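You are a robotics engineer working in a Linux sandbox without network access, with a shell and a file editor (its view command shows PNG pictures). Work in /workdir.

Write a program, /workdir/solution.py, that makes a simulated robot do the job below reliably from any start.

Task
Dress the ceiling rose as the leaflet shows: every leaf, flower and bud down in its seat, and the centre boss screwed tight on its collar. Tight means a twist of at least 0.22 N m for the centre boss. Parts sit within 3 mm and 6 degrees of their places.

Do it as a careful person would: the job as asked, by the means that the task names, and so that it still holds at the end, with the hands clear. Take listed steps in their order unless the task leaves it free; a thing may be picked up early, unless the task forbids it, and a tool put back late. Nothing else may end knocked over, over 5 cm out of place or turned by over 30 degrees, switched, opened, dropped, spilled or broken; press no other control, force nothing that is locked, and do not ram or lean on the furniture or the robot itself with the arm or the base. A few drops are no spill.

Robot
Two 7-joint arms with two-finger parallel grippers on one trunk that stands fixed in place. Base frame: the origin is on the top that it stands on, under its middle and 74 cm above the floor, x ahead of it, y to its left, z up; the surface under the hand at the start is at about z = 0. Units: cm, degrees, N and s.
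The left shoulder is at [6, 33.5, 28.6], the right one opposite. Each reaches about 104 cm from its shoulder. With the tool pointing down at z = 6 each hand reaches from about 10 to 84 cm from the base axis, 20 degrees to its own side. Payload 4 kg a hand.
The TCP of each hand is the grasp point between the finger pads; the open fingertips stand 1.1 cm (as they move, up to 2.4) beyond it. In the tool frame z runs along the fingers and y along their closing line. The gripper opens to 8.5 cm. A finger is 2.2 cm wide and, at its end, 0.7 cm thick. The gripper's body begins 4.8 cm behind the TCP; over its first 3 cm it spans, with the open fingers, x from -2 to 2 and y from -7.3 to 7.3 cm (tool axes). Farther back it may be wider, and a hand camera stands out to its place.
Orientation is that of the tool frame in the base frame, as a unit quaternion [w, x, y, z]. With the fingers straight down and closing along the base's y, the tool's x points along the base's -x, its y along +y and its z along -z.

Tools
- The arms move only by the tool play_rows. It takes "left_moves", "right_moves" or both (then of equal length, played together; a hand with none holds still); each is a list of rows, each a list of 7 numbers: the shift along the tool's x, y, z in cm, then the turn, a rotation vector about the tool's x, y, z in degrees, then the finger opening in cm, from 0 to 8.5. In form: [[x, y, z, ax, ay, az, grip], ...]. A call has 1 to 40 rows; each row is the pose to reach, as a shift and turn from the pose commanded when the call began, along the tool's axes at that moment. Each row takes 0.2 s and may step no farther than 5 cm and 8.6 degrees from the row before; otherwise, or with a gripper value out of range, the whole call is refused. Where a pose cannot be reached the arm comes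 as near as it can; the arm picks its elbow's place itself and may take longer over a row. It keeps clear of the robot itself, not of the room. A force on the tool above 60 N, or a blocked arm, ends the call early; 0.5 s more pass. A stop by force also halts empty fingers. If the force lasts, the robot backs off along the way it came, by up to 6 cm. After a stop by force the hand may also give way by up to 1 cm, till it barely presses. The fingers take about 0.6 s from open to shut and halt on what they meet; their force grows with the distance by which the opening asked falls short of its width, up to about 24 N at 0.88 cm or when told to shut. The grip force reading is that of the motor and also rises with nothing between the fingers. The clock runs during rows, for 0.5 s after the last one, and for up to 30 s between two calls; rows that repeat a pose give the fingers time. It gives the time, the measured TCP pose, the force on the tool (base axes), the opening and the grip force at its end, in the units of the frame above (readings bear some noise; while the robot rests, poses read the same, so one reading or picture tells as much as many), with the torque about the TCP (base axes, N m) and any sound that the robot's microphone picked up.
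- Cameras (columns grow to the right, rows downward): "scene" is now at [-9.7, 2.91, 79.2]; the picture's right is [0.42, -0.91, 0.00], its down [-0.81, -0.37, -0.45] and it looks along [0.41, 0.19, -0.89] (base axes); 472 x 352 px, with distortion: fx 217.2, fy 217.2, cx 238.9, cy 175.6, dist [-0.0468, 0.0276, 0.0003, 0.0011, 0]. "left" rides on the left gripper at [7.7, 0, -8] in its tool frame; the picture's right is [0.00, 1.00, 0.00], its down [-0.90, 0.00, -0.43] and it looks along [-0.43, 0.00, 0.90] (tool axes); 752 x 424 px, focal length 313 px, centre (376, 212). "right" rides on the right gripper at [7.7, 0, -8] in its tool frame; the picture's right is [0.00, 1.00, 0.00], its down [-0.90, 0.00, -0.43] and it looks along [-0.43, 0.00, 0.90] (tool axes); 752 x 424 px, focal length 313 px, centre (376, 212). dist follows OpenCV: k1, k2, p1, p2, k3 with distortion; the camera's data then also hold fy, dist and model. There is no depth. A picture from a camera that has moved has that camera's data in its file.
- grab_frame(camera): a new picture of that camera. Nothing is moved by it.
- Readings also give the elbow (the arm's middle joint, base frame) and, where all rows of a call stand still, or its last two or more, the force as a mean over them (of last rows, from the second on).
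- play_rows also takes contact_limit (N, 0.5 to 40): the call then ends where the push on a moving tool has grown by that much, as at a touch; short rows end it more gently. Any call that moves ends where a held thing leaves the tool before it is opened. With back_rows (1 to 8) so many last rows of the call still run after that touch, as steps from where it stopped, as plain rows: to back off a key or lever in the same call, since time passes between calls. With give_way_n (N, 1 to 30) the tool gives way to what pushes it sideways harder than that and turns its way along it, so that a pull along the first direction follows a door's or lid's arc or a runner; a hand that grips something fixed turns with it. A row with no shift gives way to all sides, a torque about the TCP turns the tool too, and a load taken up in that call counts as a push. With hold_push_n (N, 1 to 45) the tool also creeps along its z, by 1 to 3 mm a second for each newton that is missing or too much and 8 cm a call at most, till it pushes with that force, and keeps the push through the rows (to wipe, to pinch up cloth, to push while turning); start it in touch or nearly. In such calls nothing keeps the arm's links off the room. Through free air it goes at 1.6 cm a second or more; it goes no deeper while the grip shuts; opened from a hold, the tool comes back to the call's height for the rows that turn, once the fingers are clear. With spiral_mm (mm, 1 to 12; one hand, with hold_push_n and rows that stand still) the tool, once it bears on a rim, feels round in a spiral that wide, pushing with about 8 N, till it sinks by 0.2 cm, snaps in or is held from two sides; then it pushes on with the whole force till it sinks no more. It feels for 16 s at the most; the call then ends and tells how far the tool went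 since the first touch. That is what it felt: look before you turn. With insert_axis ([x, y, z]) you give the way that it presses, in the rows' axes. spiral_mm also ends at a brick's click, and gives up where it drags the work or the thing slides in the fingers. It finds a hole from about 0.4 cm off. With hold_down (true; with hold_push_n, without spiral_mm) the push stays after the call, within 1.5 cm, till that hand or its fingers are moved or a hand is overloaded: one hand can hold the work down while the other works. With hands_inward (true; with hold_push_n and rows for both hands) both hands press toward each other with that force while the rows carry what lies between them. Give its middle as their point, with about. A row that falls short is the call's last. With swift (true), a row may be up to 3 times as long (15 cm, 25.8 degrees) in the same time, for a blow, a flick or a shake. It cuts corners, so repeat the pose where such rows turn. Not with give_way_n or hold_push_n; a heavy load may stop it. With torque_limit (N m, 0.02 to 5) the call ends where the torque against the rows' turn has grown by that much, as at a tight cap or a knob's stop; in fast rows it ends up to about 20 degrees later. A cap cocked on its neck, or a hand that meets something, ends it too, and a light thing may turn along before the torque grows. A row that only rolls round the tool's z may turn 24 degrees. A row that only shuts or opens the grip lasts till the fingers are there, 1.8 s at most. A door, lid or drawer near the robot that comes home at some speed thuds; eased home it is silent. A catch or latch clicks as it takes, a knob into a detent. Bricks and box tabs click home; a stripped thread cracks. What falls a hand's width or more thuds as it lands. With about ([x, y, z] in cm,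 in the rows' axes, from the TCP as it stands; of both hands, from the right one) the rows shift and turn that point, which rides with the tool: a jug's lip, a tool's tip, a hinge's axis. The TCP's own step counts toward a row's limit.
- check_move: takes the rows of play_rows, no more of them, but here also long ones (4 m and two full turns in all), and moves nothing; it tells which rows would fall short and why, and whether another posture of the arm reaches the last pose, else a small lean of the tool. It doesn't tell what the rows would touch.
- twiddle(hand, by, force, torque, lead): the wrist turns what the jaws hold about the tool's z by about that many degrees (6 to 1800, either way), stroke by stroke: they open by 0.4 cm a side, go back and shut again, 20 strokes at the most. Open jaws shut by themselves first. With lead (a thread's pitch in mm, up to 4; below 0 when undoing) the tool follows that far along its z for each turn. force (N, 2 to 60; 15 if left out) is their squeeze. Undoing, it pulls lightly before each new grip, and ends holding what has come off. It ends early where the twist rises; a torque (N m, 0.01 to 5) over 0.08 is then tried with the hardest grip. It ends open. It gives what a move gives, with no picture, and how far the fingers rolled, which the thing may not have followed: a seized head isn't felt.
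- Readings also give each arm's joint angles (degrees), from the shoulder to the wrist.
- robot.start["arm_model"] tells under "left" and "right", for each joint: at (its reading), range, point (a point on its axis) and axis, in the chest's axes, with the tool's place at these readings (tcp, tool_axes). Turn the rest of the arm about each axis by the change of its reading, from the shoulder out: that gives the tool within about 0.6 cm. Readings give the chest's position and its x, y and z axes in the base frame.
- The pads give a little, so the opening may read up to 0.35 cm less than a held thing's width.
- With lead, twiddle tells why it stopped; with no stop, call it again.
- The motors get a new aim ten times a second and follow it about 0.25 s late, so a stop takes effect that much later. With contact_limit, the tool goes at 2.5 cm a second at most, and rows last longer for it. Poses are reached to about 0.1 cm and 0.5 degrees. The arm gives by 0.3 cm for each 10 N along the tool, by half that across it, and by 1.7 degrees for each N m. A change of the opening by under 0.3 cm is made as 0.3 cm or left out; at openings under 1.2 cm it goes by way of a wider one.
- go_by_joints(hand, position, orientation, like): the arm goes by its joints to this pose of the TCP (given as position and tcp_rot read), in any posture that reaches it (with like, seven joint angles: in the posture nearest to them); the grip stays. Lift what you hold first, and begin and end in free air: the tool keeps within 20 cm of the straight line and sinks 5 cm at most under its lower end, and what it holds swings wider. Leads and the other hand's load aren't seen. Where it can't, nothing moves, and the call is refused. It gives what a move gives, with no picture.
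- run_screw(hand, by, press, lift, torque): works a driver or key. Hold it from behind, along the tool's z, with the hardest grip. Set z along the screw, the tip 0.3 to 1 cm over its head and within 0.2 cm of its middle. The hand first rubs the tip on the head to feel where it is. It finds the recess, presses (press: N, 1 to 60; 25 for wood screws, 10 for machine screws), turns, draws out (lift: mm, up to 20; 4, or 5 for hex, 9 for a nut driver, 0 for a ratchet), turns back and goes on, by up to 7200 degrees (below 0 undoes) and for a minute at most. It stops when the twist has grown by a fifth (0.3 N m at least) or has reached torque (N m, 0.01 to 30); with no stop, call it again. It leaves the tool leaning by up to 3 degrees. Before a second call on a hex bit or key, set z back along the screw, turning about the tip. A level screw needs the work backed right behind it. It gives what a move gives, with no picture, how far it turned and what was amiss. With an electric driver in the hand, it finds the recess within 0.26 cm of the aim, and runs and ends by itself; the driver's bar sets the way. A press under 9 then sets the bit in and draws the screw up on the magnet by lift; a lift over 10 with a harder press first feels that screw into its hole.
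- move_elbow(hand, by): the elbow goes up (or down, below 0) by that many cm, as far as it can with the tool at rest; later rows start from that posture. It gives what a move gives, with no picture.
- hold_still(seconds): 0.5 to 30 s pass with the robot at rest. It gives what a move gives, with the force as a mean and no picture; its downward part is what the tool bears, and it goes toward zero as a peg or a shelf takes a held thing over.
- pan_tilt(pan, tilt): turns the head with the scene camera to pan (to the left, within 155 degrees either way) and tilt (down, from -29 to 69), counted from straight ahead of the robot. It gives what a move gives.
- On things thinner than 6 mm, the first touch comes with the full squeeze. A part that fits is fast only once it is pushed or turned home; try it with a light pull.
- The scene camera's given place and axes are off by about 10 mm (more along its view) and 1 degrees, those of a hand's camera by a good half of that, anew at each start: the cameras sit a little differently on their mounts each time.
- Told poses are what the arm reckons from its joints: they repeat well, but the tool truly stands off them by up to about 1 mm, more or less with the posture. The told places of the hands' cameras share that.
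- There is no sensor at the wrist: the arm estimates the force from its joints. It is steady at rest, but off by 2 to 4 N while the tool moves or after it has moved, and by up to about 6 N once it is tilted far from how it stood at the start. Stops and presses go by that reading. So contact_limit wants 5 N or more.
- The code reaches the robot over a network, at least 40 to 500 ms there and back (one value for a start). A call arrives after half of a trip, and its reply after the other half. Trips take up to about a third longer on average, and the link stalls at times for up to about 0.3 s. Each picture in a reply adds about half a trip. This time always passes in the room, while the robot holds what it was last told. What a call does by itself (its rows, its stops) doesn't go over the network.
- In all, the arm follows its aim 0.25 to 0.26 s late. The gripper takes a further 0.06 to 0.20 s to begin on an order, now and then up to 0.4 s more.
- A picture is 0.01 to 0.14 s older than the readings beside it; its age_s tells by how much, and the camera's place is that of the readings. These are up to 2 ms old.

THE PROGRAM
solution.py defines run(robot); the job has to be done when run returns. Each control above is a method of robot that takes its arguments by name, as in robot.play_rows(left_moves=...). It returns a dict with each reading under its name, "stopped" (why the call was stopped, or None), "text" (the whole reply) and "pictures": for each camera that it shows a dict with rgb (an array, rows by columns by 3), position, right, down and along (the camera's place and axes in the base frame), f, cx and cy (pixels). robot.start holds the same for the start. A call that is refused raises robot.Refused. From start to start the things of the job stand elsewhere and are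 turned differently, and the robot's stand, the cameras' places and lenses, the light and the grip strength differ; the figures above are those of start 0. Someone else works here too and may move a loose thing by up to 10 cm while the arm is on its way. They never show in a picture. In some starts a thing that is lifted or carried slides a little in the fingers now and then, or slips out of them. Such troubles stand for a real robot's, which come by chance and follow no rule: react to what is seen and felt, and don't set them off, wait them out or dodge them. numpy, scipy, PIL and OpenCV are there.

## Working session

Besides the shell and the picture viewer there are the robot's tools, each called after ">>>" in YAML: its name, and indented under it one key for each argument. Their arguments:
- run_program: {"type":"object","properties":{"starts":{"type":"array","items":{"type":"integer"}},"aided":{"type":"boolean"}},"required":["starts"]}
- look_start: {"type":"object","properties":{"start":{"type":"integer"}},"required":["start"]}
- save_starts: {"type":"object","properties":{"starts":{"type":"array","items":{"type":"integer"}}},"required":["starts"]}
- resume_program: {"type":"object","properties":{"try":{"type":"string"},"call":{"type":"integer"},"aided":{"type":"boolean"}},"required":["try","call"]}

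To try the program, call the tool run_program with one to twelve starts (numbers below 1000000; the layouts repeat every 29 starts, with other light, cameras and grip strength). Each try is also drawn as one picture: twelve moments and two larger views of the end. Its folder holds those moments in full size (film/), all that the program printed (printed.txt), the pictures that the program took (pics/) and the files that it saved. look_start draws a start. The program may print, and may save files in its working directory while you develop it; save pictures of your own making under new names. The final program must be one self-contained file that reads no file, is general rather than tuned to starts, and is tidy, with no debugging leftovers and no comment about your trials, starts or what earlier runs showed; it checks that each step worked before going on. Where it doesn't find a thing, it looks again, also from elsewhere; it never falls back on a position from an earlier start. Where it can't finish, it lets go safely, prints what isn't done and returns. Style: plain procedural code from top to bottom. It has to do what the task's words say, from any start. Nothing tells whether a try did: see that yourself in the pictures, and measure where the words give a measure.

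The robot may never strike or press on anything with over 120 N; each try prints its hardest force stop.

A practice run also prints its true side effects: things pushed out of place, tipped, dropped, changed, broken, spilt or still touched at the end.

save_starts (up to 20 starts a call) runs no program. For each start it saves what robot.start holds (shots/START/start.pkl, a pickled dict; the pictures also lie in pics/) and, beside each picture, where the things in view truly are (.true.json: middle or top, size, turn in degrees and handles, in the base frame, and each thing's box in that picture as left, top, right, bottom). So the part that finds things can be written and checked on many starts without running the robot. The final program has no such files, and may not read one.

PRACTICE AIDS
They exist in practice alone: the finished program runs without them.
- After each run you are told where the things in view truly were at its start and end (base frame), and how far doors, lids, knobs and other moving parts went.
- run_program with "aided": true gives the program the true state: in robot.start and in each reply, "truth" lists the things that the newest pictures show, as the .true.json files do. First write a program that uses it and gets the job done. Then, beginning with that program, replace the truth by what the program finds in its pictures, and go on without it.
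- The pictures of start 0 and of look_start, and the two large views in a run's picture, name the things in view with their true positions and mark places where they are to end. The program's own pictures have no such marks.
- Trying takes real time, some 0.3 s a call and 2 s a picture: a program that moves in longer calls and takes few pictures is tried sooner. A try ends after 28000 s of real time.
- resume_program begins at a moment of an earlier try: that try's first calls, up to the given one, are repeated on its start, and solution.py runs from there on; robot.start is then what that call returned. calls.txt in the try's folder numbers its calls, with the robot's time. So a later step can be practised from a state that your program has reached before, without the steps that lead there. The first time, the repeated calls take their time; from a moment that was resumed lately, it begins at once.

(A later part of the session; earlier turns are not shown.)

>>> run_program:
  starts: [1,3,4,5,7,8,9,11]
  aided: true

```text
start 1: the program ran to its end; ended at 1444 s after 814 calls; force stops 0; side effects: none; picture: runs/025_start1/film.png
truly, at the start (base frame, cm): plaster leaf middle [5.4, 20.3, 1.0], turned 37.0 degrees; plaster flower middle [35.6, -15.3, 1.0], turned -120.0 degrees; plaster bud middle [50.0, -24.7, 1.3], turned -149.0 degrees; plaster leaf middle [49.5, 43.8, 1.0], turned 0.0 degrees; plaster flower middle [13.0, -4.6, 1.0], turned 65.0 degrees; plaster bud middle [40.7, -11.5, 1.3], turned -80.0 degrees; plaster leaf middle [24.3, 36.8, 1.0], turned 102.0 degrees; plaster flower middle [38.0, -33.4, 1.0], turned 101.0 degrees; plaster bud middle [43.3, -19.4, 1.3], turned -93.0 degrees; plaster leaf middle [35.9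, 32.7, 1.0], turned 122.0 degrees; plaster flower middle [46.6, -9.4, 1.0], turned -10.0 degrees; plaster bud middle [18.8, -8.4, 1.3], turned 98.0 degrees; plaster flower middle [21.4, -18.9, 1.0], turned -1.0 degrees; plaster bud middle [32.1, -24.6, 1.3], turned 58.0 degrees; plaster flower middle [15.4, -27.9, 1.0], turned 100.0 degrees; plaster bud middle [29.8, -38.8, 1.3], turned -47.0 degrees
truly, at the end (base frame, cm): plaster leaf middle [5.4, 20.3, 1.0], turned 37.0 degrees; plaster flower middle [35.6, -15.3, 1.0], turned -120.0 degrees; plaster bud middle [30.9, 15.6, 3.9], turned -147.0 degrees; plaster leaf middle [49.5, 43.8, 1.0], turned 0.0 degrees; plaster flower middle [13.0, -4.6, 1.0], turned 65.0 degrees; plaster bud middle [30.7, 4.4, 3.9], turned -28.0 degrees; plaster leaf middle [24.3, 36.8, 1.0], turned 102.0 degrees; plaster flower middle [38.0, -33.4, 1.0], turned 101.0 degrees; plaster bud middle [37.2, 15.5, 3.9], turned -144.0 degrees; plaster leaf middle [35.9, 32.7, 1.0], turned 122.0 degrees; plaster flower middle [46.6, -9.4, 1.0], turned -10.0 degrees; plaster bud middle [24.0, -18.1, 0.8], turned 54.0 degrees; plaster leaf middle [26.5, 59.8, 1.0], turned -52.0 degrees; plaster flower middle [21.4, -18.9, 1.0], turned -1.0 degrees; plaster bud middle [37.2, 4.4, 3.9], turned 99.0 degrees; plaster flower middle [15.4, -27.9, 1.0], turned 100.0 degrees
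Not finished: a bud could not be brought to its seat. Still empty: bud 4, leaf 1, leaf 2, leaf 3, leaf 4, leaf 5, leaf 6, flower 1, flower 2, flower 3, flower 4, flower 5, flower 6
END 814 122 1444.4 seated 7 cpu 35

start 3: the program ran to its end; ended at 2940 s after 1517 calls; force stops 0; side effects: none; picture: runs/025_start3/film.png
truly, at the start (base frame, cm): plaster leaf middle [18.4, 37.1, 1.0], turned -71.0 degrees; plaster flower middle [14.8, -5.3, 1.0], turned 93.0 degrees; plaster bud middle [15.3, -21.1, 1.3], turned 118.0 degrees; plaster leaf middle [27.3, 39.8, 1.0], turned -159.0 degrees; plaster flower middle [39.7, -21.0, 1.0], turned 68.0 degrees; plaster bud middle [4.7, -18.6, 1.3], turned -92.0 degrees; plaster flower middle [13.7, 1.2, 1.0], turned 144.0 degrees; plaster bud middle [44.2, -31.9, 1.3], turned 118.0 degrees; plaster leaf middle [42.9, 45.4, 1.0], turned -5.0 degrees; plaster flower middle [21.3, -22.1, 1.0], turned 149.0 degrees; plaster bud middle [49.3, -17.0, 1.3], turned 101.0 degrees; plaster leaf middle [30.2, 55.4, 1.0], turned -42.0 degrees; plaster flower middle [28.1, -8.1, 1.0], turned -38.0 degrees; plaster bud middle [46.7, -21.2, 1.3], turned 19.0 degrees; plaster leaf middle [54.9, 43.7, 1.0], turned -68.0 degrees; plaster flower middle [54.7, -21.7, 1.0], turned 119.0 degrees
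truly, at the end (base frame, cm): plaster leaf middle [18.4, 37.1, 1.0], turned -71.0 degrees; plaster flower middle [14.8, -5.3, 1.0], turned 93.0 degrees; plaster bud middle [36.3, 7.1, 3.4], turned 135.0 degrees; plaster leaf middle [27.3, 39.8, 1.0], turned -159.0 degrees; plaster flower middle [39.7, -21.0, 1.0], turned 68.0 degrees; plaster bud middle [37.2, 4.5, 3.9], turned 28.0 degrees; plaster flower middle [13.7, 1.2, 1.0], turned 144.0 degrees; plaster bud middle [27.5, 10.0, 3.9], turned -171.0 degrees; plaster leaf middle [38.8, 10.3, 4.2], turned -84.0 degrees; plaster flower middle [21.3, -22.1, 1.0], turned 149.0 degrees; plaster bud middle [37.3, 15.5, 3.9], turned 120.0 degrees; plaster leaf middle [30.2, 55.4, 1.0], turned -42.0 degrees; plaster flower middle [28.1, -8.1, 1.0], turned -38.0 degrees; plaster bud middle [30.8, 4.4, 3.9], turned -132.0 degrees; plaster leaf middle [54.9, 43.7, 1.0], turned -68.0 degrees; plaster flower middle [54.7, -21.7, 1.0], turned 119.0 degrees
Not finished: a bud could not be brought to its seat. Still empty: bud 1, leaf 1, leaf 2, leaf 3, leaf 4, leaf 5, leaf 6, flower 1, flower 2, flower 3, flower 4, flower 5, flower 6
END 1517 243 2940.2 seated 7 cpu 88

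start 4: the program ran to its end; ended at 2204 s after 1206 calls; force stops 0; side effects: none; picture: runs/025_start4/film.png
truly, at the start (base frame, cm): plaster leaf middle [43.7, 31.3, 1.0], turned -76.0 degrees; plaster flower middle [43.3, -46.3, 1.0], turned 104.0 degrees; plaster bud middle [33.7, -31.1, 1.3], turned -137.0 degrees; plaster leaf middle [45.9, 45.6, 1.0], turned -97.0 degrees; plaster flower middle [33.9, -24.3, 1.0], turned -164.0 degrees; plaster leaf middle [18.4, 40.9, 1.0], turned 81.0 degrees; plaster flower middle [26.1, -25.4, 1.0], turned 152.0 degrees; plaster bud middle [13.3, -28.4, 1.3], turned -104.0 degrees; plaster leaf middle [32.8, 20.4, 1.0], turned 56.0 degrees; plaster flower middle [13.0, 4.7, 1.0], turned 76.0 degrees; plaster bud middle [39.4, -17.1, 1.3], turned -117.0 degrees; plaster leaf middle [14.3, 20.1, 1.0], turned -169.0 degrees; plaster flower middle [12.3, -2.6, 1.0], turned 117.0 degrees; plaster leaf middle [58.4, 23.7, 1.0], turned 72.0 degrees; plaster flower middle [47.9, -33.0, 1.0], turned 127.0 degrees; plaster bud middle [30.4, -39.6, 1.3], turned 11.0 degrees
truly, at the end (base frame, cm): plaster leaf middle [41.8, -4.6, 3.6], turned -29.0 degrees; plaster flower middle [43.3, -46.3, 1.0], turned 104.0 degrees; plaster leaf middle [34.1, 9.1, 3.6], turned 91.0 degrees; plaster flower middle [33.9, -24.3, 1.0], turned -164.0 degrees; plaster bud middle [30.5, -6.0, 3.7], turned 71.0 degrees; plaster leaf middle [38.9, -2.6, 4.8], turned 117.0 degrees; plaster flower middle [26.1, -25.4, 1.0], turned 152.0 degrees; plaster leaf middle [41.8, 4.6, 3.6], turned 31.0 degrees; plaster flower middle [13.0, 4.7, 1.0], turned 76.0 degrees; plaster bud middle [27.6, -0.1, 3.9], turned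 -25.0 degrees; plaster leaf middle [34.1, -9.0, 3.6], turned -90.0 degrees; plaster flower middle [12.3, -2.6, 1.0], turned 117.0 degrees; plaster leaf middle [26.2, -4.6, 3.6], turned -150.0 degrees; plaster flower middle [47.9, -33.0, 1.0], turned 127.0 degrees; fluted collar middle [34.0, 0.0, 3.3], turned 99.0 degrees; centre boss middle [34.0, 0.0, 6.5], turned 165.0 degrees
Not finished: a leaf could not be brought to its seat. Still empty: leaf 3, flower 1, flower 2, flower 3, flower 4, flower 5, flower 6
END 1206 176 2204.4 seated 13 cpu 53

start 5: the program ran to its end; ended at 1478 s after 862 calls; force stops 0; side effects: none; picture: runs/025_start5/film.png
truly, at the start (base frame, cm): plaster leaf middle [41.0, 52.1, 1.0], turned 175.0 degrees; plaster flower middle [9.8, 22.6, 1.0], turned 9.0 degrees; plaster bud middle [21.7, -12.6, 1.3], turned -49.0 degrees; plaster leaf middle [36.3, 42.3, 1.0], turned 150.0 degrees; plaster flower middle [14.3, 10.6, 1.0], turned 144.0 degrees; plaster bud middle [42.8, -2.6, 1.3], turned -97.0 degrees; plaster leaf middle [44.7, 43.1, 1.0], turned -91.0 degrees; plaster flower middle [50.9, -12.9, 1.0], turned -3.0 degrees; plaster bud middle [23.3, -0.3, 1.3], turned 37.0 degrees; plaster flower middle [37.5, -8.5, 1.0], turned 20.0 degrees; plaster bud middle [34.2, 1.3, 1.3], turned -55.0 degrees; plaster leaf middle [26.1, 46.9, 1.0], turned -94.0 degrees; plaster flower middle [13.1, -17.5, 1.0], turned -104.0 degrees; plaster bud middle [7.3, 6.5, 1.3], turned -17.0 degrees; plaster leaf middle [44.5, 59.8, 1.0], turned -39.0 degrees; plaster flower middle [52.6, -1.3, 1.0], turned 150.0 degrees
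truly, at the end (base frame, cm): plaster leaf middle [41.0, 52.1, 1.0], turned 175.0 degrees; plaster flower middle [9.8, 22.6, 1.0], turned 9.0 degrees; plaster leaf middle [36.3, 42.3, 1.0], turned 150.0 degrees; plaster flower middle [14.3, 10.6, 1.0], turned 144.0 degrees; plaster bud middle [30.7, 14.4, 3.9], turned -155.0 degrees; plaster leaf middle [44.7, 43.1, 1.0], turned -91.0 degrees; plaster flower middle [50.9, -12.9, 1.0], turned -3.0 degrees; plaster bud middle [50.3, 27.1, 0.9], turned -107.0 degrees; plaster leaf middle [19.1, 55.7, 1.0], turned 14.0 degrees; plaster flower middle [37.5, -8.5, 1.0], turned 20.0 degrees; plaster bud middle [40.4, 20.0, 3.9], turned -131.0 degrees; plaster leaf middle [26.1, 46.9, 1.0], turned -94.0 degrees; plaster flower middle [13.1, -17.5, 1.0], turned -104.0 degrees; plaster bud middle [27.5, 20.0, 3.9], turned 104.0 degrees; plaster leaf middle [44.5, 59.8, 1.0], turned -39.0 degrees; plaster flower middle [52.6, -1.3, 1.0], turned 150.0 degrees
Not finished: a bud could not be brought to its seat. Still empty: bud 3, leaf 1, leaf 2, leaf 3, leaf 4, leaf 5, leaf 6, flower 1, flower 2, flower 3, flower 4, flower 5, flower 6
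END 862 125 1477.7 seated 7 cpu 38

start 7: the program ran to its end; ended at 1468 s after 921 calls; force stops 0; side effects: none; picture: runs/025_start7/film.png
truly, at the start (base frame, cm): plaster leaf middle [5.2, 15.0, 1.0], turned -130.0 degrees; plaster flower middle [31.2, -33.2, 1.0], turned 25.0 degrees; plaster bud middle [24.1, -38.0, 1.3], turned -42.0 degrees; plaster leaf middle [23.9, 12.0, 1.0], turned -131.0 degrees; plaster flower middle [39.0, -39.5, 1.0], turned -165.0 degrees; plaster bud middle [53.5, -23.4, 1.3], turned -166.0 degrees; plaster leaf middle [26.2, 34.9, 1.0], turned -38.0 degrees; plaster flower middle [40.5, -52.9, 1.0], turned -141.0 degrees; plaster bud middle [36.0, -45.6, 1.3], turned 4.0 degrees; plaster leaf middle [38.4, 35.5, 1.0], turned -166.0 degrees; plaster flower middle [17.6, -30.3, 1.0], turned -4.0 degrees; plaster bud middle [51.0, -41.7, 1.3], turned 116.0 degrees; plaster leaf middle [49.8, 16.1, 1.0], turned -60.0 degrees; plaster bud middle [37.7, -29.6, 1.3], turned 116.0 degrees; plaster leaf middle [40.1, 14.0, 1.0], turned 95.0 degrees; plaster flower middle [51.5, -33.8, 1.0], turned -88.0 degrees
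truly, at the end (base frame, cm): plaster leaf middle [5.2, 15.0, 1.0], turned -130.0 degrees; plaster flower middle [31.2, -33.2, 1.0], turned 25.0 degrees; plaster bud middle [30.8, -4.5, 3.9], turned -26.0 degrees; plaster leaf middle [23.9, 12.0, 1.0], turned -131.0 degrees; plaster flower middle [39.0, -39.5, 1.0], turned -165.0 degrees; plaster bud middle [42.3, -10.8, 3.4], turned 180.0 degrees; plaster leaf middle [26.2, 34.9, 1.0], turned -38.0 degrees; plaster flower middle [40.5, -52.9, 1.0], turned -141.0 degrees; plaster bud middle [40.3, -10.0, 3.9], turned 136.0 degrees; plaster leaf middle [38.4, 35.5, 1.0], turned -166.0 degrees; plaster flower middle [17.6, -30.3, 1.0], turned -4.0 degrees; plaster bud middle [37.2, -15.6, 3.9], turned -64.0 degrees; plaster leaf middle [49.8, 16.1, 1.0], turned -60.0 degrees; plaster flower middle [14.2, -38.3, 1.0], turned -138.0 degrees; plaster bud middle [37.2, -4.4, 3.9], turned 154.0 degrees; plaster leaf middle [40.1, 14.0, 1.0], turned 95.0 degrees
Not finished: a bud could not be brought to its seat. Still empty: bud 5, leaf 1, leaf 2, leaf 3, leaf 4, leaf 5, leaf 6, flower 1, flower 2, flower 3, flower 4, flower 5, flower 6
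END 921 142 1468.1 seated 7 cpu 45

start 8: the program ran to its end; ended at 1785 s after 1080 calls; force stops 0; side effects: none; picture: runs/025_start8/film.png
truly, at the start (base frame, cm): plaster leaf middle [21.6, 50.6, 1.0], turned -60.0 degrees; plaster flower middle [38.0, -32.8, 1.0], turned -130.0 degrees; plaster bud middle [33.5, -19.3, 1.3], turned -53.0 degrees; plaster leaf middle [16.3, 33.0, 1.0], turned 180.0 degrees; plaster flower middle [50.9, -36.0, 1.0], turned 112.0 degrees; plaster leaf middle [49.0, 24.8, 1.0], turned 52.0 degrees; plaster flower middle [51.9, -24.2, 1.0], turned 93.0 degrees; plaster bud middle [43.0, -23.1, 1.3], turned -23.0 degrees; plaster leaf middle [27.5, 21.3, 1.0], turned 52.0 degrees; plaster bud middle [42.4, -39.7, 1.3], turned -3.0 degrees; plaster leaf middle [39.0, 22.9, 1.0], turned 58.0 degrees; plaster flower middle [36.5, -24.4, 1.0], turned -170.0 degrees; plaster leaf middle [28.5, 31.6, 1.0], turned -126.0 degrees; plaster flower middle [27.4, -37.1, 1.0], turned -150.0 degrees; plaster bud middle [52.3, -14.4, 1.3], turned -32.0 degrees; fluted collar middle [6.0, 16.7, 0.7], turned -110.0 degrees
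truly, at the end (base frame, cm): plaster leaf middle [34.1, 8.9, 3.6], turned 89.0 degrees; plaster flower middle [22.9, 0.0, 3.6], turned -7.0 degrees; plaster bud middle [30.8, 5.5, 3.9], turned -19.0 degrees; plaster leaf middle [41.9, 4.5, 3.6], turned 31.0 degrees; plaster flower middle [39.5, -9.5, 3.6], turned 174.0 degrees; plaster bud middle [40.3, 0.0, 3.9], turned 44.0 degrees; plaster leaf middle [41.8, -4.6, 3.6], turned -30.0 degrees; plaster flower middle [28.6, 9.5, 3.6], turned -92.0 degrees; plaster bud middle [30.8, -5.6, 3.9], turned 57.0 degrees; plaster leaf middle [26.2, -4.4, 3.6], turned -152.0 degrees; plaster flower middle [39.5, 9.5, 3.6], turned -121.0 degrees; plaster bud middle [37.3, -5.6, 3.9], turned 177.0 degrees; plaster leaf middle [26.2, 4.6, 3.6], turned 150.0 degrees; plaster flower middle [45.1, 0.0, 3.6], turned -118.0 degrees; plaster bud middle [27.5, 0.0, 3.9], turned 107.0 degrees; plaster leaf middle [33.9, -8.9, 3.6], turned -90.0 degrees
END 1080 141 1784.9 seated 20 cpu 40

start 9: the program ran to its end; ended at 2398 s after 1438 calls; force stops 0; side effects: none; picture: runs/025_start9/film.png
truly, at the start (base frame, cm): plaster leaf middle [6.5, 12.7, 1.0], turned -68.0 degrees; plaster flower middle [46.8, -28.3, 1.0], turned -42.0 degrees; plaster bud middle [56.7, -41.1, 1.3], turned -167.0 degrees; plaster leaf middle [24.9, 22.9, 1.0], turned 110.0 degrees; plaster flower middle [35.2, -26.7, 1.0], turned 167.0 degrees; plaster bud middle [37.3, -44.9, 1.3], turned 3.0 degrees; plaster leaf middle [23.6, 39.7, 1.0], turned -157.0 degrees; plaster flower middle [17.1, -23.8, 1.0], turned -145.0 degrees; plaster bud middle [32.2, -43.3, 1.3], turned -87.0 degrees; plaster leaf middle [34.4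, 21.3, 1.0], turned -10.0 degrees; plaster flower middle [42.2, -35.3, 1.0], turned 18.0 degrees; plaster bud middle [44.1, 19.5, 1.3], turned 85.0 degrees; plaster leaf middle [44.8, 41.1, 1.0], turned 59.0 degrees; plaster flower middle [22.0, -30.5, 1.0], turned -142.0 degrees; plaster bud middle [53.6, 5.0, 1.3], turned -150.0 degrees; plaster leaf middle [30.7, 32.2, 1.0], turned 176.0 degrees
truly, at the end (base frame, cm): plaster leaf middle [41.8, 4.5, 3.6], turned 29.0 degrees; plaster flower middle [23.1, 0.0, 3.6], turned 82.0 degrees; plaster bud middle [40.4, 0.0, 3.9], turned -20.0 degrees; plaster leaf middle [41.9, -4.5, 3.6], turned -29.0 degrees; plaster flower middle [28.5, -9.5, 3.6], turned 163.0 degrees; plaster bud middle [37.3, -5.6, 3.9], turned -15.0 degrees; plaster leaf middle [26.2, 4.4, 3.6], turned 151.0 degrees; plaster flower middle [28.4, 9.6, 3.6], turned -146.0 degrees; plaster bud middle [27.6, 0.0, 3.9], turned 69.0 degrees; plaster leaf middle [34.0, -9.1, 3.6], turned -91.0 degrees; plaster flower middle [29.1, 7.1, 4.4], turned 27.0 degrees; plaster bud middle [37.1, 5.5, 3.9], turned 34.0 degrees; plaster leaf middle [26.1, -4.4, 3.6], turned -150.0 degrees; plaster flower middle [39.4, 9.5, 3.6], turned -50.0 degrees; plaster bud middle [30.8, 5.5, 3.9], turned -15.0 degrees; plaster leaf middle [34.0, 8.9, 3.6], turned 90.0 degrees
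Not finished: a flower could not be brought to its seat. Still empty: flower 1
END 1438 200 2398.4 seated 19 cpu 55

start 11: the program ran to its end; ended at 875 s after 559 calls; force stops 0; side effects: none; picture: runs/025_start11/film.png
truly, at the start (base frame, cm): plaster leaf middle [10.2, 5.5, 1.0], turned -179.0 degrees; plaster flower middle [34.0, -24.7, 1.0], turned -86.0 degrees; plaster bud middle [22.7, -42.2, 1.3], turned -118.0 degrees; plaster leaf middle [29.1, 34.9, 1.0], turned -6.0 degrees; plaster flower middle [33.1, -34.8, 1.0], turned -62.0 degrees; plaster bud middle [24.9, -37.9, 1.3], turned -61.0 degrees; plaster flower middle [40.9, -20.7, 1.0], turned -159.0 degrees; plaster bud middle [45.1, -28.9, 1.3], turned -14.0 degrees; plaster leaf middle [35.4, 24.1, 1.0], turned -59.0 degrees; plaster flower middle [13.1, -25.6, 1.0], turned -146.0 degrees; plaster bud middle [44.9, -34.7, 1.3], turned -173.0 degrees; plaster leaf middle [50.1, 39.6, 1.0], turned -120.0 degrees; plaster flower middle [30.7, -18.3, 1.0], turned 156.0 degrees; plaster bud middle [49.3, -21.7, 1.3], turned -106.0 degrees; plaster leaf middle [14.3, 21.7, 1.0], turned 23.0 degrees; plaster flower middle [10.5, -13.0, 1.0], turned -39.0 degrees
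truly, at the end (base frame, cm): plaster leaf middle [10.2, 5.5, 1.0], turned -179.0 degrees; plaster flower middle [34.0, -24.7, 1.0], turned -86.0 degrees; plaster bud middle [22.7, -42.2, 1.3], turned -118.0 degrees; plaster leaf middle [29.1, 34.9, 1.0], turned -6.0 degrees; plaster flower middle [33.1, -34.8, 1.0], turned -62.0 degrees; plaster bud middle [24.9, -37.9, 1.3], turned -61.0 degrees; plaster flower middle [40.9, -20.7, 1.0], turned -159.0 degrees; plaster bud middle [45.1, -28.9, 1.3], turned -14.0 degrees; plaster leaf middle [35.4, 24.1, 1.0], turned -59.0 degrees; plaster flower middle [13.1, -25.6, 1.0], turned -146.0 degrees; plaster bud middle [44.9, -34.7, 1.3], turned -173.0 degrees; plaster leaf middle [50.1, 39.6, 1.0], turned -120.0 degrees; plaster flower middle [30.7, -18.3, 1.0], turned 156.0 degrees; plaster bud middle [49.3, -21.7, 1.3], turned -106.0 degrees; plaster leaf middle [14.3, 21.7, 1.0], turned 23.0 degrees; plaster flower middle [10.5, -13.0, 1.0], turned -39.0 degrees
Not finished: a collar could not be brought to its seat. Still empty: collar 1, boss 1, bud 1, bud 2, bud 3, bud 4, bud 5, bud 6, leaf 1, leaf 2, leaf 3, leaf 4, leaf 5, leaf 6, flower 1, flower 2, flower 3, flower 4, flower 5, flower 6
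END 559 97 874.4 seated 0 cpu 32
```

```bash
cd /workdir; python3 lg.py 025 | cut -c1-420 | sed 's/np.float64//g; s/array//g' | head -150
```

```text
===== 025_start1   boss [0.54] ['750.0', '630.0', '1.0']
MOVE c362 p53 t718 bud left [18.6 -8.5] pitch0 w1.8 -> 3 s3.4 | INJECT bud [-6.1 -2.8] z 13.1 | LOOK ABOUT 380 55 [27.93  7.15 13.07] | seen bud 0>1 [ 24.3 -18.6] 0.87 0.138 true bud d[-0.27  0.5 ] z-0.3 tilt94 | seen bud 0>0 [24.7 34.3] 0.63 0.177 | loose 15 seated 5
AT ROSE 539 79 seated 7 strays [] missing []
AT ROSE 625 94 seated 7 strays [] missing []
AT ROSE 708 108 seated 7 strays [] missing []
AT ROSE 804 122 seated 7 strays [] missing []
Not finished: a bud could not be brought to its seat. Still empty: bud 4, leaf 1, leaf 2, leaf 3, leaf 4, leaf 5, leaf 6, flower 1, flower 2, flower 3, flower 4, flower 5
clean moves 6 spirals 1 by table 1
===== 025_start11 MOVE c170 p32 t274 collar left [40.2 42. ] pitch0 w5.6 -> 0 s2.5 | LOOK ABOUT 188 34 [40.18 42.03  0.  ] | loose 20 seated 0 | PICK FAILED 198 8.51
MOVE c198 p36 t316 collar left [40.4 51.3] pitch0 w5.6 -> 0 s3.2 | INJECT collar [9.2 1.4] z 9.5 | LOOK ABOUT 216 38 [43.34  1.36  9.43] | seen collar 0>0 [15.5 43.1] 0.16 0.118 | seen collar 0>1 [17.4 20.6] 0.44 0.125 | loose 19 seated 0 | seen collar 0>1 [38.4 -0.3] 0.46 0.152 | seen collar 0>0 [25.7 -2.1] 0.22 0.142
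AT ROSE 228 42 seated 0 strays [('collar', 0, ([43.2,  1.5]), (0.99))] missing [] | seen collar 0>0 [38.  -0.3] 0.09 0.158
AT ROSE 297 55 seated 0 strays [('collar', 0, ([43. ,  1.8]), (0.99))] missing []
AT ROSE 377 69 seated 0 strays [('collar', 0, ([42.9,  1.6]), (0.98))] missing [] | seen collar 0>0 [38.3 -0.7] 0.06 0.223 | seen collar 0>1 [25.9 -0.2] 0.21 0.193
AT ROSE 458 82 seated 0 strays [('collar', 0, ([43. ,  1.7]), (0.99))] missing [] | seen collar 0>0 [25.3 -2.1] 0.21 0.180
AT ROSE 549 97 seated 0 strays [('collar', 0, ([42.9,  1.7]), (0.98))] missing []
Not finished: a collar could not be brought to its seat. Still empty: collar 1, boss 1, bud 1, bud 2, bud 3, bud 4, bud 5, bud 6, leaf 1, leaf 2, leaf 3, leaf 4, leaf 5, 
clean moves 0 spirals 0 by table 0
===== 025_start3 MOVE c232 p38 t454 boss left [42.1 53.9] pitch0 w3.55 -> 0 s3.5 | INJECT boss [-8.2  1.1] z 12.2 | LOOK ABOUT 254 40 [25.92 10.97 12.27] | seen boss 0>1 [29.3 40.6] 0.19 0.162 | seen boss 0>1 [31.3 54.3] 0.45 0.221 true leaf d[-1.08  1.13] z0.0 tilt0 | loose 18 seated 1 | seen boss 0>1 [37.6  9.5] 0.57 0.180 | seen boss 0>1 [34.3 -0.2] 0.59 0.122 | seen boss 0>1 [34.3 18.2] 0.33 0.157 | seen boss 0>1
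AT ROSE 269 44 seated 1 strays [('boss', 0, ([26.5, 14.2]), (0.93)), ('boss', 1, ([34.3, -0.2]), (0.59)), ('boss', 1, ([37.6,  9.5]), n
MOVE c300 p46 t576 boss1>1 right [34.3 -0.2] pitch0 w3.55 -> [ 42. -10.] s3.3 | seen boss 1>1 [34.1 -0.4] 0.36 0.101 | LOOK ABOUT 305 47 [34.28 -0.2   2.8 ] | loose 20 seated 1 | PICK FAILED 311 8.52
  boss [0.63] ['800.0', '586.0', '1.0']
MOVE c462 p68 t997 bud left [ 15.3 -21.1] pitch0 w1.8 -> 5 s2.7 | INJECT bud [-11.6   6.8] z 10.2 | LOOK ABOUT 499 70 [22.42 16.68 10.19] | loose 15 seated 6
AT ROSE 630 91 seated 7 strays [] missing []
MOVE c630 p91 t1314 bud right [17.4 18.9] pitch0 w1.8 -> 0 s2.3 | seen bud 0>0 [17.8 18.9] 0.76 0.114 true bud d[-0.38  0.12] z-0.3 tilt90 | PICK FAILED 634 3.04
MOVE c634 p92 t1322 bud right [17.8 18.9] pitch8 w1.8 -> 0 s1.5 | sink 0.28 | felt False 0.51 | sink 0.06
MOVE c667 p95 t1410 bud right [10.1 13.9] pitch0 w1.8 -> 0 s3.3 | seen bud 0>0 [10.3 14. ] 0.78 0.113 true bud d[-0.55  0.23] z-0.3 tilt90 | sink 0.26 | felt True -0.03 | sits False 0.34 0.70 true bud d[-0.32 -0.07] z2.3 tilt83
AT ROSE 701 101 seated 8 strays [] missing []
MOVE c701 p101 t1474 leaf left [43.1 45.3] pitch0 w4.0 -> 4 s2.8 | INJECT leaf [8.6 1.9] z 9.6 | LOOK ABOUT 732 103 [42.72 11.73  9.6 ] | seen leaf 0>0 [61.2 51.4] 0.20 0.122 | seen leaf 0>0 [30.4 55.5] 0.97 0.066 true leaf d[-0.23 -0.05] z0.0 tilt0 | loose 11 seated 8 | seen bud 0>1 [39.9 10.2] 0.27 0.232 true leaf d[-1.13  0.13] z1.7 tilt130 | seen leaf 0>1 [39.9  9.9] 0.35 0.179 true leaf d[-1.07  0.4 ] z1.7 tilt1
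AT ROSE 746 107 seated 7 strays [('bud', 0, ([34.6, 17.7]), (0.75)), ('bud', 0, ([35.4,  0.1]), (0.71)), ('bud', 0, ([26.3,  8.7]), np.
MOVE c746 p107 t1552 bud left [34.6 17.7] pitch10 w1.8 -> [38. 34.] s1.3 | seen bud 0>0 [34.7 17.6] 0.67 0.138 | LOOK ABOUT 756 109 [34.74 17.58  2.8 ] | seen leaf 0>0 [10.3 49.2] 0.90 0.054 true leaf d[-0.35 -0.05] z0.0 tilt0 | loose 13 seated 7 | PICK FAILED 764 8.52
MOVE c764 p111 t1584 bud left [35.4  0.1] pitch10 w1.8 -> [ 34. -14.] s3.1 | seen bud 0>0 [35.2 -0.1] 0.59 0.117 | LOOK ABOUT 778 113 [35.18 -0.1   2.8 ] | loose 12 seated 7 | PICK FAILED 784 8.52
MOVE c784 p115 t1617 bud left [26.3  8.7] pitch0 w1.8 -> [ 34. -14.] s1.2 | seen bud 0>0 [25.6  8.3] 0.64 0.159 | LOOK ABOUT 797 117 [25.58  8.34  2.8 ] | loose 11 seated 7 | seen bud 0>1 [40.7  9.7] 0.37 0.161 | seen leaf 0>0 [39.4 10.2] 0.56 0.153 true leaf d[-0.65  0.07] z1.7 tilt130 | seen bud 0>0 [35.4 -0.1] 0.69 0.182 | seen leaf 0>0 [34.9 -0.4] 0.13 0.155 | seen bud 0>0 [33.7 17.1] 0.57 0.197 | seen leaf 0>0 [
AT ROSE 809 121 seated 7 strays [('bud', 0, ([25.7,  8.4]), (0.81)), ('leaf', 0, ([39.4, 10.2]), (0.56)), ('bud', 0, ([35.4, -0.1]), np | PICK FAILED 809 8.52
MOVE c809 p121 t1661 bud left [25.7  8.4] pitch0 w1.8 -> [ 34. -14.] s1.5 | seen bud 0>0 [25.9  8.6] 0.67 0.145 | LOOK ABOUT 818 123 [25.92  8.57  2.8 ] | loose 14 seated 7 | PICK FAILED 825 8.52
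MOVE c825 p125 t1690 leaf left [39.4 10.2] pitch30 w4.7 -> [38. 34.] s0.9 | seen leaf 0>1 [39.  10.6] 0.52 0.095 true leaf d[-0.18 -0.26] z1.7 tilt130 | PICK FAILED 833 6.04
MOVE c833 p126 t1703 bud right [35.4 -0.1] pitch-10 w1.8 -> [ 34. -14.] s3.1 | seen bud 0>0 [35.2  0.4] 0.67 0.142 | LOOK ABOUT 861 128 [35.21  0.36  2.8 ] | loose 13 seated 7 | PICK FAILED 868 8.52
MOVE c868 p130 t1766 bud right [33.7 17.1] pitch0 w1.8 -> [10. 14.] s1.0 | seen bud 0>0 [34.1 17.8] 0.54 0.147 | LOOK ABOUT 874 132 [34.14 17.84  2.8 ] | loose 12 seated 7 | seen bud 0>1 [40.  10.5] 0.41 0.144 true leaf d[-1.23 -0.23] z1.7 tilt130 | seen leaf 0>0 [38.8 11.1] 0.80 0.112 true leaf d[ 0.04 -0.8 ] z1.7 tilt130 | seen bud 0>1 [25.9  8.5] 0.70 0.103 | seen leaf 0>1 [26.1  8.1] 0.29 0.162
AT ROSE 886 136 seated 7 strays [('leaf', 0, ([38.8, 11.1]), (0.8)), ('bud', 1, ([25.9,  8.5]), (0.7))] missing [] | PICK FAILED 886 8.52 | seen bud 0>1 [39.8  8.7] 0.40 0.137 true leaf d[-1.02  1.56] z1.7 tilt130 | seen leaf 0>0 [38.7 10.5] 0.73 0.170 true leaf d[ 0.11 -0.18] z1.7 tilt130 | seen bud 0>0 [26.2  8.9] 0.66 0.129 true bud d[1.32 1.07] z2.6 tilt0 | seen leaf 0>1 [24.9  8.7] 
AT ROSE 965 151 seated 7 strays [('bud', 0, ([26.2,  8.9]), (0.66)), ('leaf', 0, ([38.7, 10.5]), (0.73))] missing []
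MOVE c965 p151 t1940 bud right [26.2  8.9] pitch0 w1.8 -> [10. 14.] s1.0 | seen bud 0>0 [25.8  8.9] 0.52 0.158 | LOOK ABOUT 975 153 [25.78  8.94  2.8 ] | seen bud 0>1 [24.9 39.8] 0.56 0.177 | loose 12 seated 7 | seen bud 0>1 [39.7  9.7] 0.37 0.165 true leaf d[-0.88  0.65] z1.7 tilt130 | seen leaf 0>0 [38.5 10.4] 0.73 0.178 true leaf d[ 0.29 -0.07] z1.7 tilt130 | seen bud 0>0 [26.1  8.8] 0.61 0.165 true bud d[1.44 1.2
AT ROSE 988 157 seated 7 strays [('leaf', 0, ([38.5, 10.4]), (0.73)), ('bud', 0, ([26.1,  8.8]), (0.61))] missing [] | PICK FAILED 988 8.52
MOVE c988 p157 t1978 bud left [26.1  8.8] pitch0 w1.8 -> [ 34. -14.] s1.2 | seen bud 0>0 [25.6  8.4] 0.77 0.140 | LOOK ABOUT 1016 159 [25.61  8.42  2.8 ] | seen bud 0>1 [19.6 34.8] 0.58 0.121 | seen bud 0>1 [31.9 53.8] 0.68 0.146 | loose 12 seated 7 | seen bud 0>1 [39.8 10.5] 0.16 0.173 true leaf d[-0.98 -0.21] z1.7 tilt130 | seen leaf 0>2 [38.8 10.1] 0.68 0.179 true leaf d[0.04 0.16] z1.7 tilt130 | seen bud 0>0 [35.
AT ROSE 1034 163 seated 7 strays [('bud', 0, ([25.8,  8.5]), (0.64)), ('bud', 0, ([35.5, -0.1]), (0.67)), ('bud', 0, ([34.6, 17.7]), np | PICK FAILED 1034 8.52
MOVE c1034 p163 t2058 bud right [25.8  8.5] pitch0 w1.8 -> [10. 14.] s1.4 | seen bud 0>0 [25.7  8.9] 0.58 0.151 | PICK FAILED 1056 3.08
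MOVE c1056 p164 t2099 bud right [35.5 -0.1] pitch10 w1.8 -> [ 34. -14.] s3.0 | seen bud 0>0 [35.2  0.2] 0.49 0.096 | LOOK ABOUT 1060 165 [35.47 -0.07  2.8 ] | loose 14 seated 7 | PICK FAILED 1068 8.52
MOVE c1068 p167 t2123 bud right [34.6 17.7] pitch0 w1.8 -> [10. 14.] s1.1 | seen bud 0>0 [34.5 18. ] 0.58 0.120 | PICK FAILED 1072 3.12
MOVE c1072 p168 t2130 bud left [25.7  8.9] pitch0 w1.8 -> [ 34. -14.] s1.2 | seen bud 0>0 [25.9  8.6] 0.62 0.138 | LOOK ABOUT 1099 170 [25.88  8.64  2.8 ] | loose 13 seated 7 | PICK FAILED 1108 8.47
MOVE c1108 p172 t2194 bud left [34.5 18. ] pitch0 w1.8 -> [38. 34.] s1.2 | seen bud 0>0 [34.5 17.9] 0.76 0.119 | LOOK ABOUT 1118 174 [34.47 17.86  2.8 ] | seen bud 0>0 [62.1 52.7] 0.56 0.200 | seen bud 0>1 [53.9 45.7] 0.63 0.125 | loose 12 seated 7 | seen bud 0>0 [35.4  0.2] 0.64 0.142 | seen leaf 0>1 [35.5  1.4] 0.24 0.192 | seen bud 0>0 [34.6 17.8] 0.63 0.157 | seen leaf 0>0 [34.5 19.1] 0.25 0.172 | seen bud 0>1 [3
AT ROSE 1134 178 seated 7 strays [('bud', 0, ([35.4,  0.2]), (0.64)), ('bud', 0, ([34.6, 17.8]), (0.63)), ('bud', 1, ([26.2,  8.6]), np | PICK FAILED 1134 8.52
MOVE c1134 p178 t2240 bud left [35.4  0.2] pitch10 w1.8 -> [ 34. -14.] s3.1 | seen bud 0>0 [35.2 -0.1] 0.59 0.106 | LOOK ABOUT 1148 180 [35.19 -0.08  2.8 ] | loose 13 seated 7 | PICK FAILED 1154 8.52
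MOVE c1154 p182 t2276 bud left [34.6 17.8] pitch0 w1.8 -> [38. 34.] s1.1 | seen bud 0>0 [34.5 17.8] 0.76 0.116 | seen leaf 0>0 [25.7 38. ] 0.24 0.058 | seen leaf 0>0 [20.3  8.6] 0.46 0.187 | LOOK ABOUT 1166 184 [34.5  17.82  2.8 ] | loose 12 seated 7 | PICK FAILED 1173 8.52 | seen leaf 0>1 [60.7 51.8] 0.23 0.119 | seen leaf 0>0 [30.3 55.4] 1.00 0.059 true leaf d[-0.15 -0.01] z0.0 tilt0 | seen leaf 0>0 [ 9.2 48. ] 0.5
AT ROSE 1247 200 seated 7 strays [('leaf', 0, ([38.6, 10.7]), (0.8)), ('bud', 0, ([25.7,  8.6]), (0.66))] missing []
MOVE c1247 p200 t2448 bud right [25.7  8.6] pitch0 w1.8 -> [10. 14.] s1.4 | seen bud 0>0 [25.8  8.9] 0.58 0.144 | LOOK ABOUT 1257 202 [25.78  8.87  2.8 ] | seen bud 0>0 [61.5 53.3] 0.54 0.260 | seen bud 0>1 [29.  41.1] 0.67 0.208 | loose 12 seated 7 | seen bud 0>1 [40.1 10.1] 0.37 0.173 true leaf d[-1.32  0.18] z1.7 tilt130 | seen leaf 0>0 [38.8 10.9] 0.73 0.124 true leaf d[-0.01 -0.62] z1.7 tilt130 | seen bud 0>0 [2
AT ROSE 1274 206 seated 7 strays [('leaf', 0, ([38.8, 10.9]), (0.73)), ('bud', 0, ([25.5,  8.6]), (0.71))] missing [] | PICK FAILED 1274 8.52
MOVE c1274 p206 t2496 bud right [25.5  8.6] pitch0 w1.8 -> [10. 14.] s1.6 | seen bud 0>0 [25.8  8.9] 0.59 0.143 | PICK FAILED 1279 3.08
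MOVE c1279 p207 t2508 bud left [25.8  8.9] pitch0 w1.8 -> [ 34. -14.] s1.3 | seen bud 0>0 [25.9  8.6] 0.63 0.143 | PICK FAILED 1300 3.08
MOVE c1300 p208 t2546 bud left [25.9  8.6] pitch0 w1.8 -> [ 34. -14.] s1.3 | seen bud 0>0 [25.6  8.4] 0.75 0.133 | LOOK ABOUT 1315 210 [25.64  8.44  2.8 ] | seen bud 0>1 [48.8  8.9] 0.41 0.203 | seen bud 0>0 [32.5 53.3] 0.54 0.127 | loose 12 seated 7 | seen bud 0>0 [40.4  9.8] 0.26 0.189 true leaf d[-1.56  0.46] z1.7 tilt130 | seen leaf 0>0 [39.2 10.1] 0.60 0.182 true leaf d[-0.41  0.21] z1.7 tilt130 | seen bud 0>0 [
AT ROSE 1332 214 seated 7 strays [('bud', 0, ([25.8,  8.4]), (0.76)), ('bud', 0, ([34.3, 17.7]), (0.7)), ('bud', 0, ([35.3, -0. ]), np. | PICK FAILED 1332 8.52
MOVE c1332 p214 t2604 bud right [25.8  8.4] pitch0 w1.8 -> [10. 14.] s1.2 | seen bud 0>0 [25.6  8.6] 0.66 0.149 | LOOK ABOUT 1358 216 [25.62  8.61  2.8 ] | loose 14 seated 7 | PICK FAILED 1365 8.52
MOVE c1365 p218 t2669 bud right [34.3 17.7] pitch0 w1.8 -> [10. 14.] s1.1 | seen bud 0>0 [34.2 18.2] 0.63 0.111 | LOOK ABOUT 1374 220 [34.21 18.17  2.8 ] | loose 13 seated 7 | PICK FAILED 1381 8.52
MOVE c1381 p222 t2696 bud right [35.3 -0. ] pitch-10 w1.8 -> [ 34. -14.] s3.0 | seen bud 0>0 [35.2  0.4] 0.66 0.137 | LOOK ABOUT 1395 224 [35.19  0.36  2.8 ] | loose 12 seated 7 | seen bud 0>0 [39.7  9.3] 0.22 0.192 true leaf d[-0.93  0.96] z1.7 tilt130 | seen leaf 0>1 [39.1 11.3] 0.59 0.113 true leaf d[-0.29 -0.98] z1.7 tilt130 | seen bud 0>0 [26.1  8.7] 0.52 0.125 true bud d[1.38 1.26] z2.6 tilt0 | seen leaf 0>1 [2
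AT ROSE 1409 228 seated 7 strays [('leaf', 1, ([39.1, 11.3]), (0.59))] missing ['bud'] | PICK FAILED 1409 8.52 | seen bud 0>1 [62.4 52.6] 0.50 0.226 | seen bud 0>0 [32.5 53.7] 0.56 0.237 | seen bud 0>0 [54.1 46.3] 0.65 0.194 | seen bud 0>1 [64.2 42.1] 0.43 0.226 | seen bud 0>1 [61.7 65.5] 0.13 0.159 | seen bud 0>0 [40.3  9.9] 0.26 0.200 true leaf d[-1.52  0.41] z1.7 tilt130 | seen leaf 0>0 [39.2 10.3] 
AT ROSE 1506 243 seated 7 strays [('leaf', 0, ([39.2, 10.3]), (0.73))] missing ['bud']
Not finished: a bud could not be brought to its seat. Still empty: bud 1, leaf 1, leaf 2, leaf 3, leaf 4, leaf 5, leaf 6, flower 1, flower 2, flower 3, flower 4, flower 5
clean moves 6 spirals 3 by table 2
===== 025_start4 MOVE c249 p39 t430 boss right [30. 32.] pitch0 w3.55 -> 0 s3.3 | TRAVEL FAILED 267 right [41.51  9.34 11.89] | NOTE 268 go_by_joints stopped (right hand): the held thing left the tool | LOOK ABOUT 269 41 [33.4  28.07  8.18] | loose 19 seated 1
  boss [0.59] ['740.0', '630.0', '1.0']
MOVE c482 p66 t971 bud left [ 10. -12.] pitch0 w1.8 -> 2 s3.3 | INJECT bud [ 1.7 -7. ] z 9.5 | LOOK ABOUT 497 68 [35.72 -7.05  9.46] | seen bud 0>0 [17.6 39.3] 0.64 0.148 true leaf d[0.82 1.61] z0.0 tilt0 | loose 13 seated 6 | seen bud 0>0 [25.7 -1.3] 0.63 0.173
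AT ROSE 511 72 seated 6 strays [('bud', 0, ([35.9, -7.2]), (0.86)), ('bud', 0, ([25.7, -1.3]), (0.63))] missing []
MOVE c529 p74 t1047 bud left [25.7 -1.3] pitch0 w1.8 -> [ 10. -12.] s1.4 | seen bud 0>0 [25.6 -1.4] 0.70 0.135 | LOOK ABOUT 546 76 [25.56 -1.44  2.8 ] | loose 14 seated 6 | PICK FAILED 554 8.51
MOVE c582 p82 t1127 bud right [ 12.3 -40.6] pitch38 w1.8 -> [ 26. -36.] s2.8 | seen bud 0>1 [ 12.4 -40.6] 0.93 0.082 true bud d[ 0.07 -0.11] z0.0 tilt0 | PICK FAILED 596 3.17
MOVE c613 p85 t1183 bud right [ 54. -40.] pitch0 w1.8 -> 4 s3.3 | seen bud 0>0 [ 54.  -39.7] 0.78 0.120 true bud d[ 0.04 -0.49] z-0.2 tilt90 | sink 0.17 | felt True -0.01 | sits True 0.25 0.72 true bud d[-0.34 -0.51] z2.6 tilt81
MOVE c815 p111 t1558 leaf right [26. 24.] pitch0 w4.0 -> 2 s2.7 | INJECT leaf [ 6.  -3.8] z 10.0 | LOOK ABOUT 848 113 [40.09 -3.69  9.93] | loose 6 seated 13
AT ROSE 864 117 seated 13 strays [] missing ['leaf'] | seen leaf 0>1 [60.5 42.1] 0.24 0.114 | seen leaf 0>1 [62.8 33.3] 0.32 0.143 | seen leaf 0>0 [62.1 54.7] 0.03 0.171
AT ROSE 943 131 seated 13 strays [] missing ['leaf'] | seen leaf 0>1 [61.3 41.6] 0.22 0.145 | seen leaf 0>1 [64.2 32.6] 0.25 0.165 | seen leaf 0>0 [62.  54.1] 0.10 0.157
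AT ROSE 1027 146 seated 13 strays [] missing ['leaf'] | seen leaf 0>1 [61.8 42.4] 0.34 0.167 | seen leaf 0>0 [61.2 54.8] 0.07 0.143 | seen leaf 0>0 [63.9 34.1] 0.43 0.163
AT ROSE 1113 161 seated 13 strays [] missing ['leaf'] | seen leaf 0>1 [61.  42.1] 0.27 0.146 | seen leaf 0>0 [62.4 30.5] 0.06 0.151 | seen leaf 0>0 [63.3 53.9] 0.53 0.196
AT ROSE 1197 176 seated 13 strays [] missing ['leaf']
Not finished: a leaf could not be brought to its seat. Still empty: leaf 3, flower 1, flower 2, flower 3, flower 4, flower 5, flower 6
clean moves 11 spirals 5 by table 6
===== 025_start5   boss [0.62] ['760.0', '611.0', '1.0']
MOVE c402 p59 t789 bud left [23.2 -0.3] pitch0 w1.8 -> 2 s3.2 | INJECT bud [13.7  3.6] z 10.5 | LOOK ABOUT 422 61 [47.71 23.56 10.5 ] | loose 14 seated 6
AT ROSE 581 82 seated 7 strays [] missing []
AT ROSE 683 97 seated 7 strays [] missing []
AT ROSE 763 111 seated 7 strays [] missing []
AT ROSE 852 125 seated 7 strays [] missing []
Not finished: a bud could not be brought to its seat. Still empty: bud 3, leaf 1, leaf 2, leaf 3, leaf 4, leaf 5, leaf 6, flower 1, flower 2, flower 3, flower 4, flower 5
clean moves 6 spirals 1 by table 2
===== 025_start7   boss [0.49] ['750.0', '630.0', '0.0']
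MOVE c414 p56 t757 bud right [ 53.6 -23.4] pitch0 w1.8 -> 2 s2.6 | INJECT bud [ 7.3 -1.9] z 9.6 | LOOK ABOUT 431 58 [ 41.25 -11.96   9.63] | loose 13 seated 6 | seen bud 0>0 [ 42.2 -11.3] 0.74 0.121 true bud d[0.12 0.55] z2.4 tilt93 | seen bud 0>0 [ 25.7 -11.3] 0.73 0.124
AT ROSE 443 62 seated 6 strays [('bud', 0, ([ 42.2, -11.3]), (0.74)), ('bud', 0, ([ 25.7, -11.3]), (0.73))] missing []
MOVE c443 p62 t797 bud right [ 42.2 -11.3] pitch0 w1.8 -> [14. 10.] s1.5 | seen bud 0>0 [ 42.2 -11.2] 0.73 0.103 true bud d[0.15 0.54] z2.4 tilt93 | LOOK ABOUT 456 64 [ 42.15 -11.24   2.8 ] | loose 14 seated 6 | PICK FAILED 464 8.51
MOVE c464 p66 t825 bud left [ 25.7 -11.3] pitch10 w1.8 -> [ 10. -14.] s1.2 | seen bud 0>0 [ 26.2 -10.9] 0.49 0.095 | LOOK ABOUT 485 67 [ 25.75 -11.31   2.8 ] | seen bud 0>1 [24.2 37.1] 0.59 0.138 | loose 13 seated 6 | seen bud 0>1 [ 42.  -10.9] 0.87 0.102 true bud d[0.31 0.13] z2.3 tilt94 | seen bud 0>0 [ 25.7 -10.8] 0.76 0.123
AT ROSE 497 71 seated 6 strays [('bud', 1, ([ 42. , -10.9]), (0.87)), ('bud', 0, ([ 25.7, -10.8]), (0.76))] missing [] | PICK FAILED 497 8.51
MOVE c497 p71 t870 bud left [ 25.7 -10.8] pitch0 w1.8 -> [ 10. -14.] s1.1 | seen bud 0>0 [ 25.5 -11.3] 0.64 0.143 | LOOK ABOUT 508 73 [ 25.49 -11.31   2.8 ] | loose 14 seated 6 | PICK FAILED 514 8.51
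MOVE c514 p75 t898 bud left [ 23.9 -38.4] pitch-8 w1.8 -> 2 s2.6 | sink 0.02 | felt True 0.02 | sits True 0.04 1.00 true bud d[ 0.03 -0.14] z2.6 tilt0 | seen bud 0>1 [ 42.2 -11.2] 0.85 0.106 true bud d[0.09 0.39] z2.3 tilt94
AT ROSE 632 95 seated 7 strays [('bud', 1, ([ 42.2, -11.2]), (0.85))] missing [] | seen bud 0>1 [ 42.2 -11.4] 0.89 0.085 true bud d[0.14 0.64] z2.3 tilt94
AT ROSE 714 110 seated 7 strays [('bud', 1, ([ 42.2, -11.4]), (0.89))] missing []
AT ROSE 816 127 seated 7 strays [] missing []
AT ROSE 912 142 seated 7 strays [] missing []
Not finished: a bud could not be brought to its seat. Still empty: bud 5, leaf 1, leaf 2, leaf 3, leaf 4, leaf 5, leaf 6, flower 1, flower 2, flower 3, flower 4, flower 5
clean moves 5 spirals 2 by table 1
===== 025_start8   boss [0.66] ['750.0', '630.0', '1.0']
MOVE c398 p58 t731 bud left [ 14.5 -16.3] pitch0 w1.8 -> 3 s3.3 | INJECT bud [-9.   4.2] z 10.2 | LOOK ABOUT 415 60 [25.02  4.28 10.26] | seen bud 0>0 [37.5 20.6] 0.64 0.147 | loose 13 seated 6
AT ROSE 430 64 seated 6 strays [('bud', 0, ([25. ,  4.4]), (0.98))] missing []
MOVE c607 p86 t1075 leaf left [49.2 25.2] pitch0 w4.0 -> 0 s2.7 | INJECT leaf [4.4 7.5] z 9.9 | LOOK ABOUT 635 88 [38.5   7.61  9.87] | loose 9 seated 11
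MOVE c859 p116 t1448 flower right [ 36.4 -24.6] pitch0 w3.4 -> 0 s2.4 | INJECT flower [-2.9 11.4] z 9.7 | LOOK ABOUT 877 118 [31.05 11.44  9.84] | loose 3 seated 17
MOVE c883 p120 t1480 flower right [27.3 26.4] pitch0 w3.4 -> 1 s2.7 | seen flower 0>2 [27.5 26. ] 1.00 0.019 true flower d[ 0.1 -0.1] z-0.5 tilt168 | PICK FAILED 889 4.72
MOVE c923 p125 t1548 flower right [ 13.6 -43.5] pitch38 w3.4 -> [ 22. -24.] s3.2 | seen flower 0>0 [ 13.6 -43.5] 0.79 0.076 true flower d[ 0.19 -0.02] z0.0 tilt0 | sink 0.05
clean moves 19 spirals 7 by table 5
===== 025_start9   boss [0.57] ['750.0', '630.0', '1.0']
MOVE c346 p52 t704 bud right [ 56.9 -41.2] pitch0 w1.8 -> 0 s2.8 | INJECT bud [-0.8  9. ] z 9.6 | LOOK ABOUT 376 54 [33.4   8.94  9.58] | seen bud 0>0 [43.5 39.4] 0.60 0.186 | loose 14 seated 5 | seen bud 0>0 [ 35.4 -10. ] 0.66 0.201 | seen bud 0>1 [34.4 10.8] 0.87 0.171 true bud d[-0.49  0.55] z2.3 tilt90 | seen bud 0>0 [25.8 -1.4] 0.53 0.220 | seen bud 0>0 [38.4  0.3] 0.53 0.190
AT ROSE 392 58 seated 5 strays [('bud', 1, ([34.4, 10.8]), (0.87)), ('bud', 0, ([ 35.4, -10. ]), (0.66))] missing []
MOVE c392 p58 t768 bud1>1 right [34.4 10.8] pitch-20 w1.8 -> [46. 24.] s3.1 | seen bud 1>1 [33.9 11.5] 0.92 0.103 true bud d[-0.05 -0.11] z2.3 tilt90 | PICK FAILED 396 3.16
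MOVE c396 p59 t774 bud right [ 35.4 -10. ] pitch0 w1.8 -> [46. 24.] s3.3 | seen bud 0>0 [35.3 -9.9] 0.65 0.144 | LOOK ABOUT 408 61 [35.35 -9.86  2.8 ] | loose 15 seated 5 | PICK FAILED 417 8.52
MOVE c671 p91 t1205 leaf right [ 6.6 12.9] pitch0 w4.0 -> 0 s3.3 | seen leaf 0>0 [ 6.6 12.7] 1.00 0.036 true leaf d[-0.08 -0.03] z0.0 tilt0 | PICK FAILED 678 5.36
MOVE c678 p92 t1216 leaf right [ 6.6 12.7] pitch0 w4.0 -> 2 s3.3 | INJECT leaf [-9.2  8.7] z 9.8 | LOOK ABOUT 696 94 [24.84  8.63  9.83] | loose 9 seated 11
MOVE c731 p100 t1313 leaf right [15.   6.9] pitch0 w4.0 -> 0 s2.3 | seen leaf 0>2 [15.6  7. ] 1.00 0.016 true leaf d[-0.13  0.02] z0.0 tilt180 | PICK FAILED 736 5.32
MOVE c1018 p131 t1749 flower right [ 42.3 -35.3] pitch0 w3.4 -> 0 s2.0 | INJECT flower [-5.5  9.3] z 10.2 | LOOK ABOUT 1050 133 [28.6   9.3  10.22] | loose 1 seated 18
AT ROSE 1064 137 seated 18 strays [] missing ['flower']
MOVE c1064 p137 t1814 flower right [ 47.  -28.6] pitch0 w3.4 -> 3 s2.7 | sink 0.07 | felt True 0.07 | sits True 0.07 1.00 true flower d[0. 0.] z2.6 tilt0 | seen flower 0>1 [61.9 41.7] 0.50 0.176 | seen flower 0>0 [61.7 54. ] 0.15 0.172 | seen flower 0>2 [64.2 33. ] 0.42 0.231
AT ROSE 1180 156 seated 19 strays [] missing ['flower'] | seen flower 0>1 [62.1 41.6] 0.48 0.209 | seen flower 0>0 [61.7 54.1] 0.15 0.192 | seen flower 0>2 [64.1 33. ] 0.46 0.207
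AT ROSE 1257 170 seated 19 strays [] missing ['flower'] | seen flower 0>2 [62.9 41.8] 0.42 0.183 | seen flower 0>1 [60.9 54.1] 0.16 0.155 | seen flower 0>2 [64.1 33. ] 0.45 0.213
AT ROSE 1343 185 seated 19 strays [] missing ['flower'] | seen flower 0>0 [61.7 54. ] 0.13 0.209 | seen flower 0>1 [61.8 41.6] 0.46 0.182 | seen flower 0>1 [63.7 32.9] 0.54 0.154
AT ROSE 1428 200 seated 19 strays [] missing ['flower']
Not finished: a flower could not be brought to its seat. Still empty: flower 1
clean moves 17 spirals 4 by table 6
```

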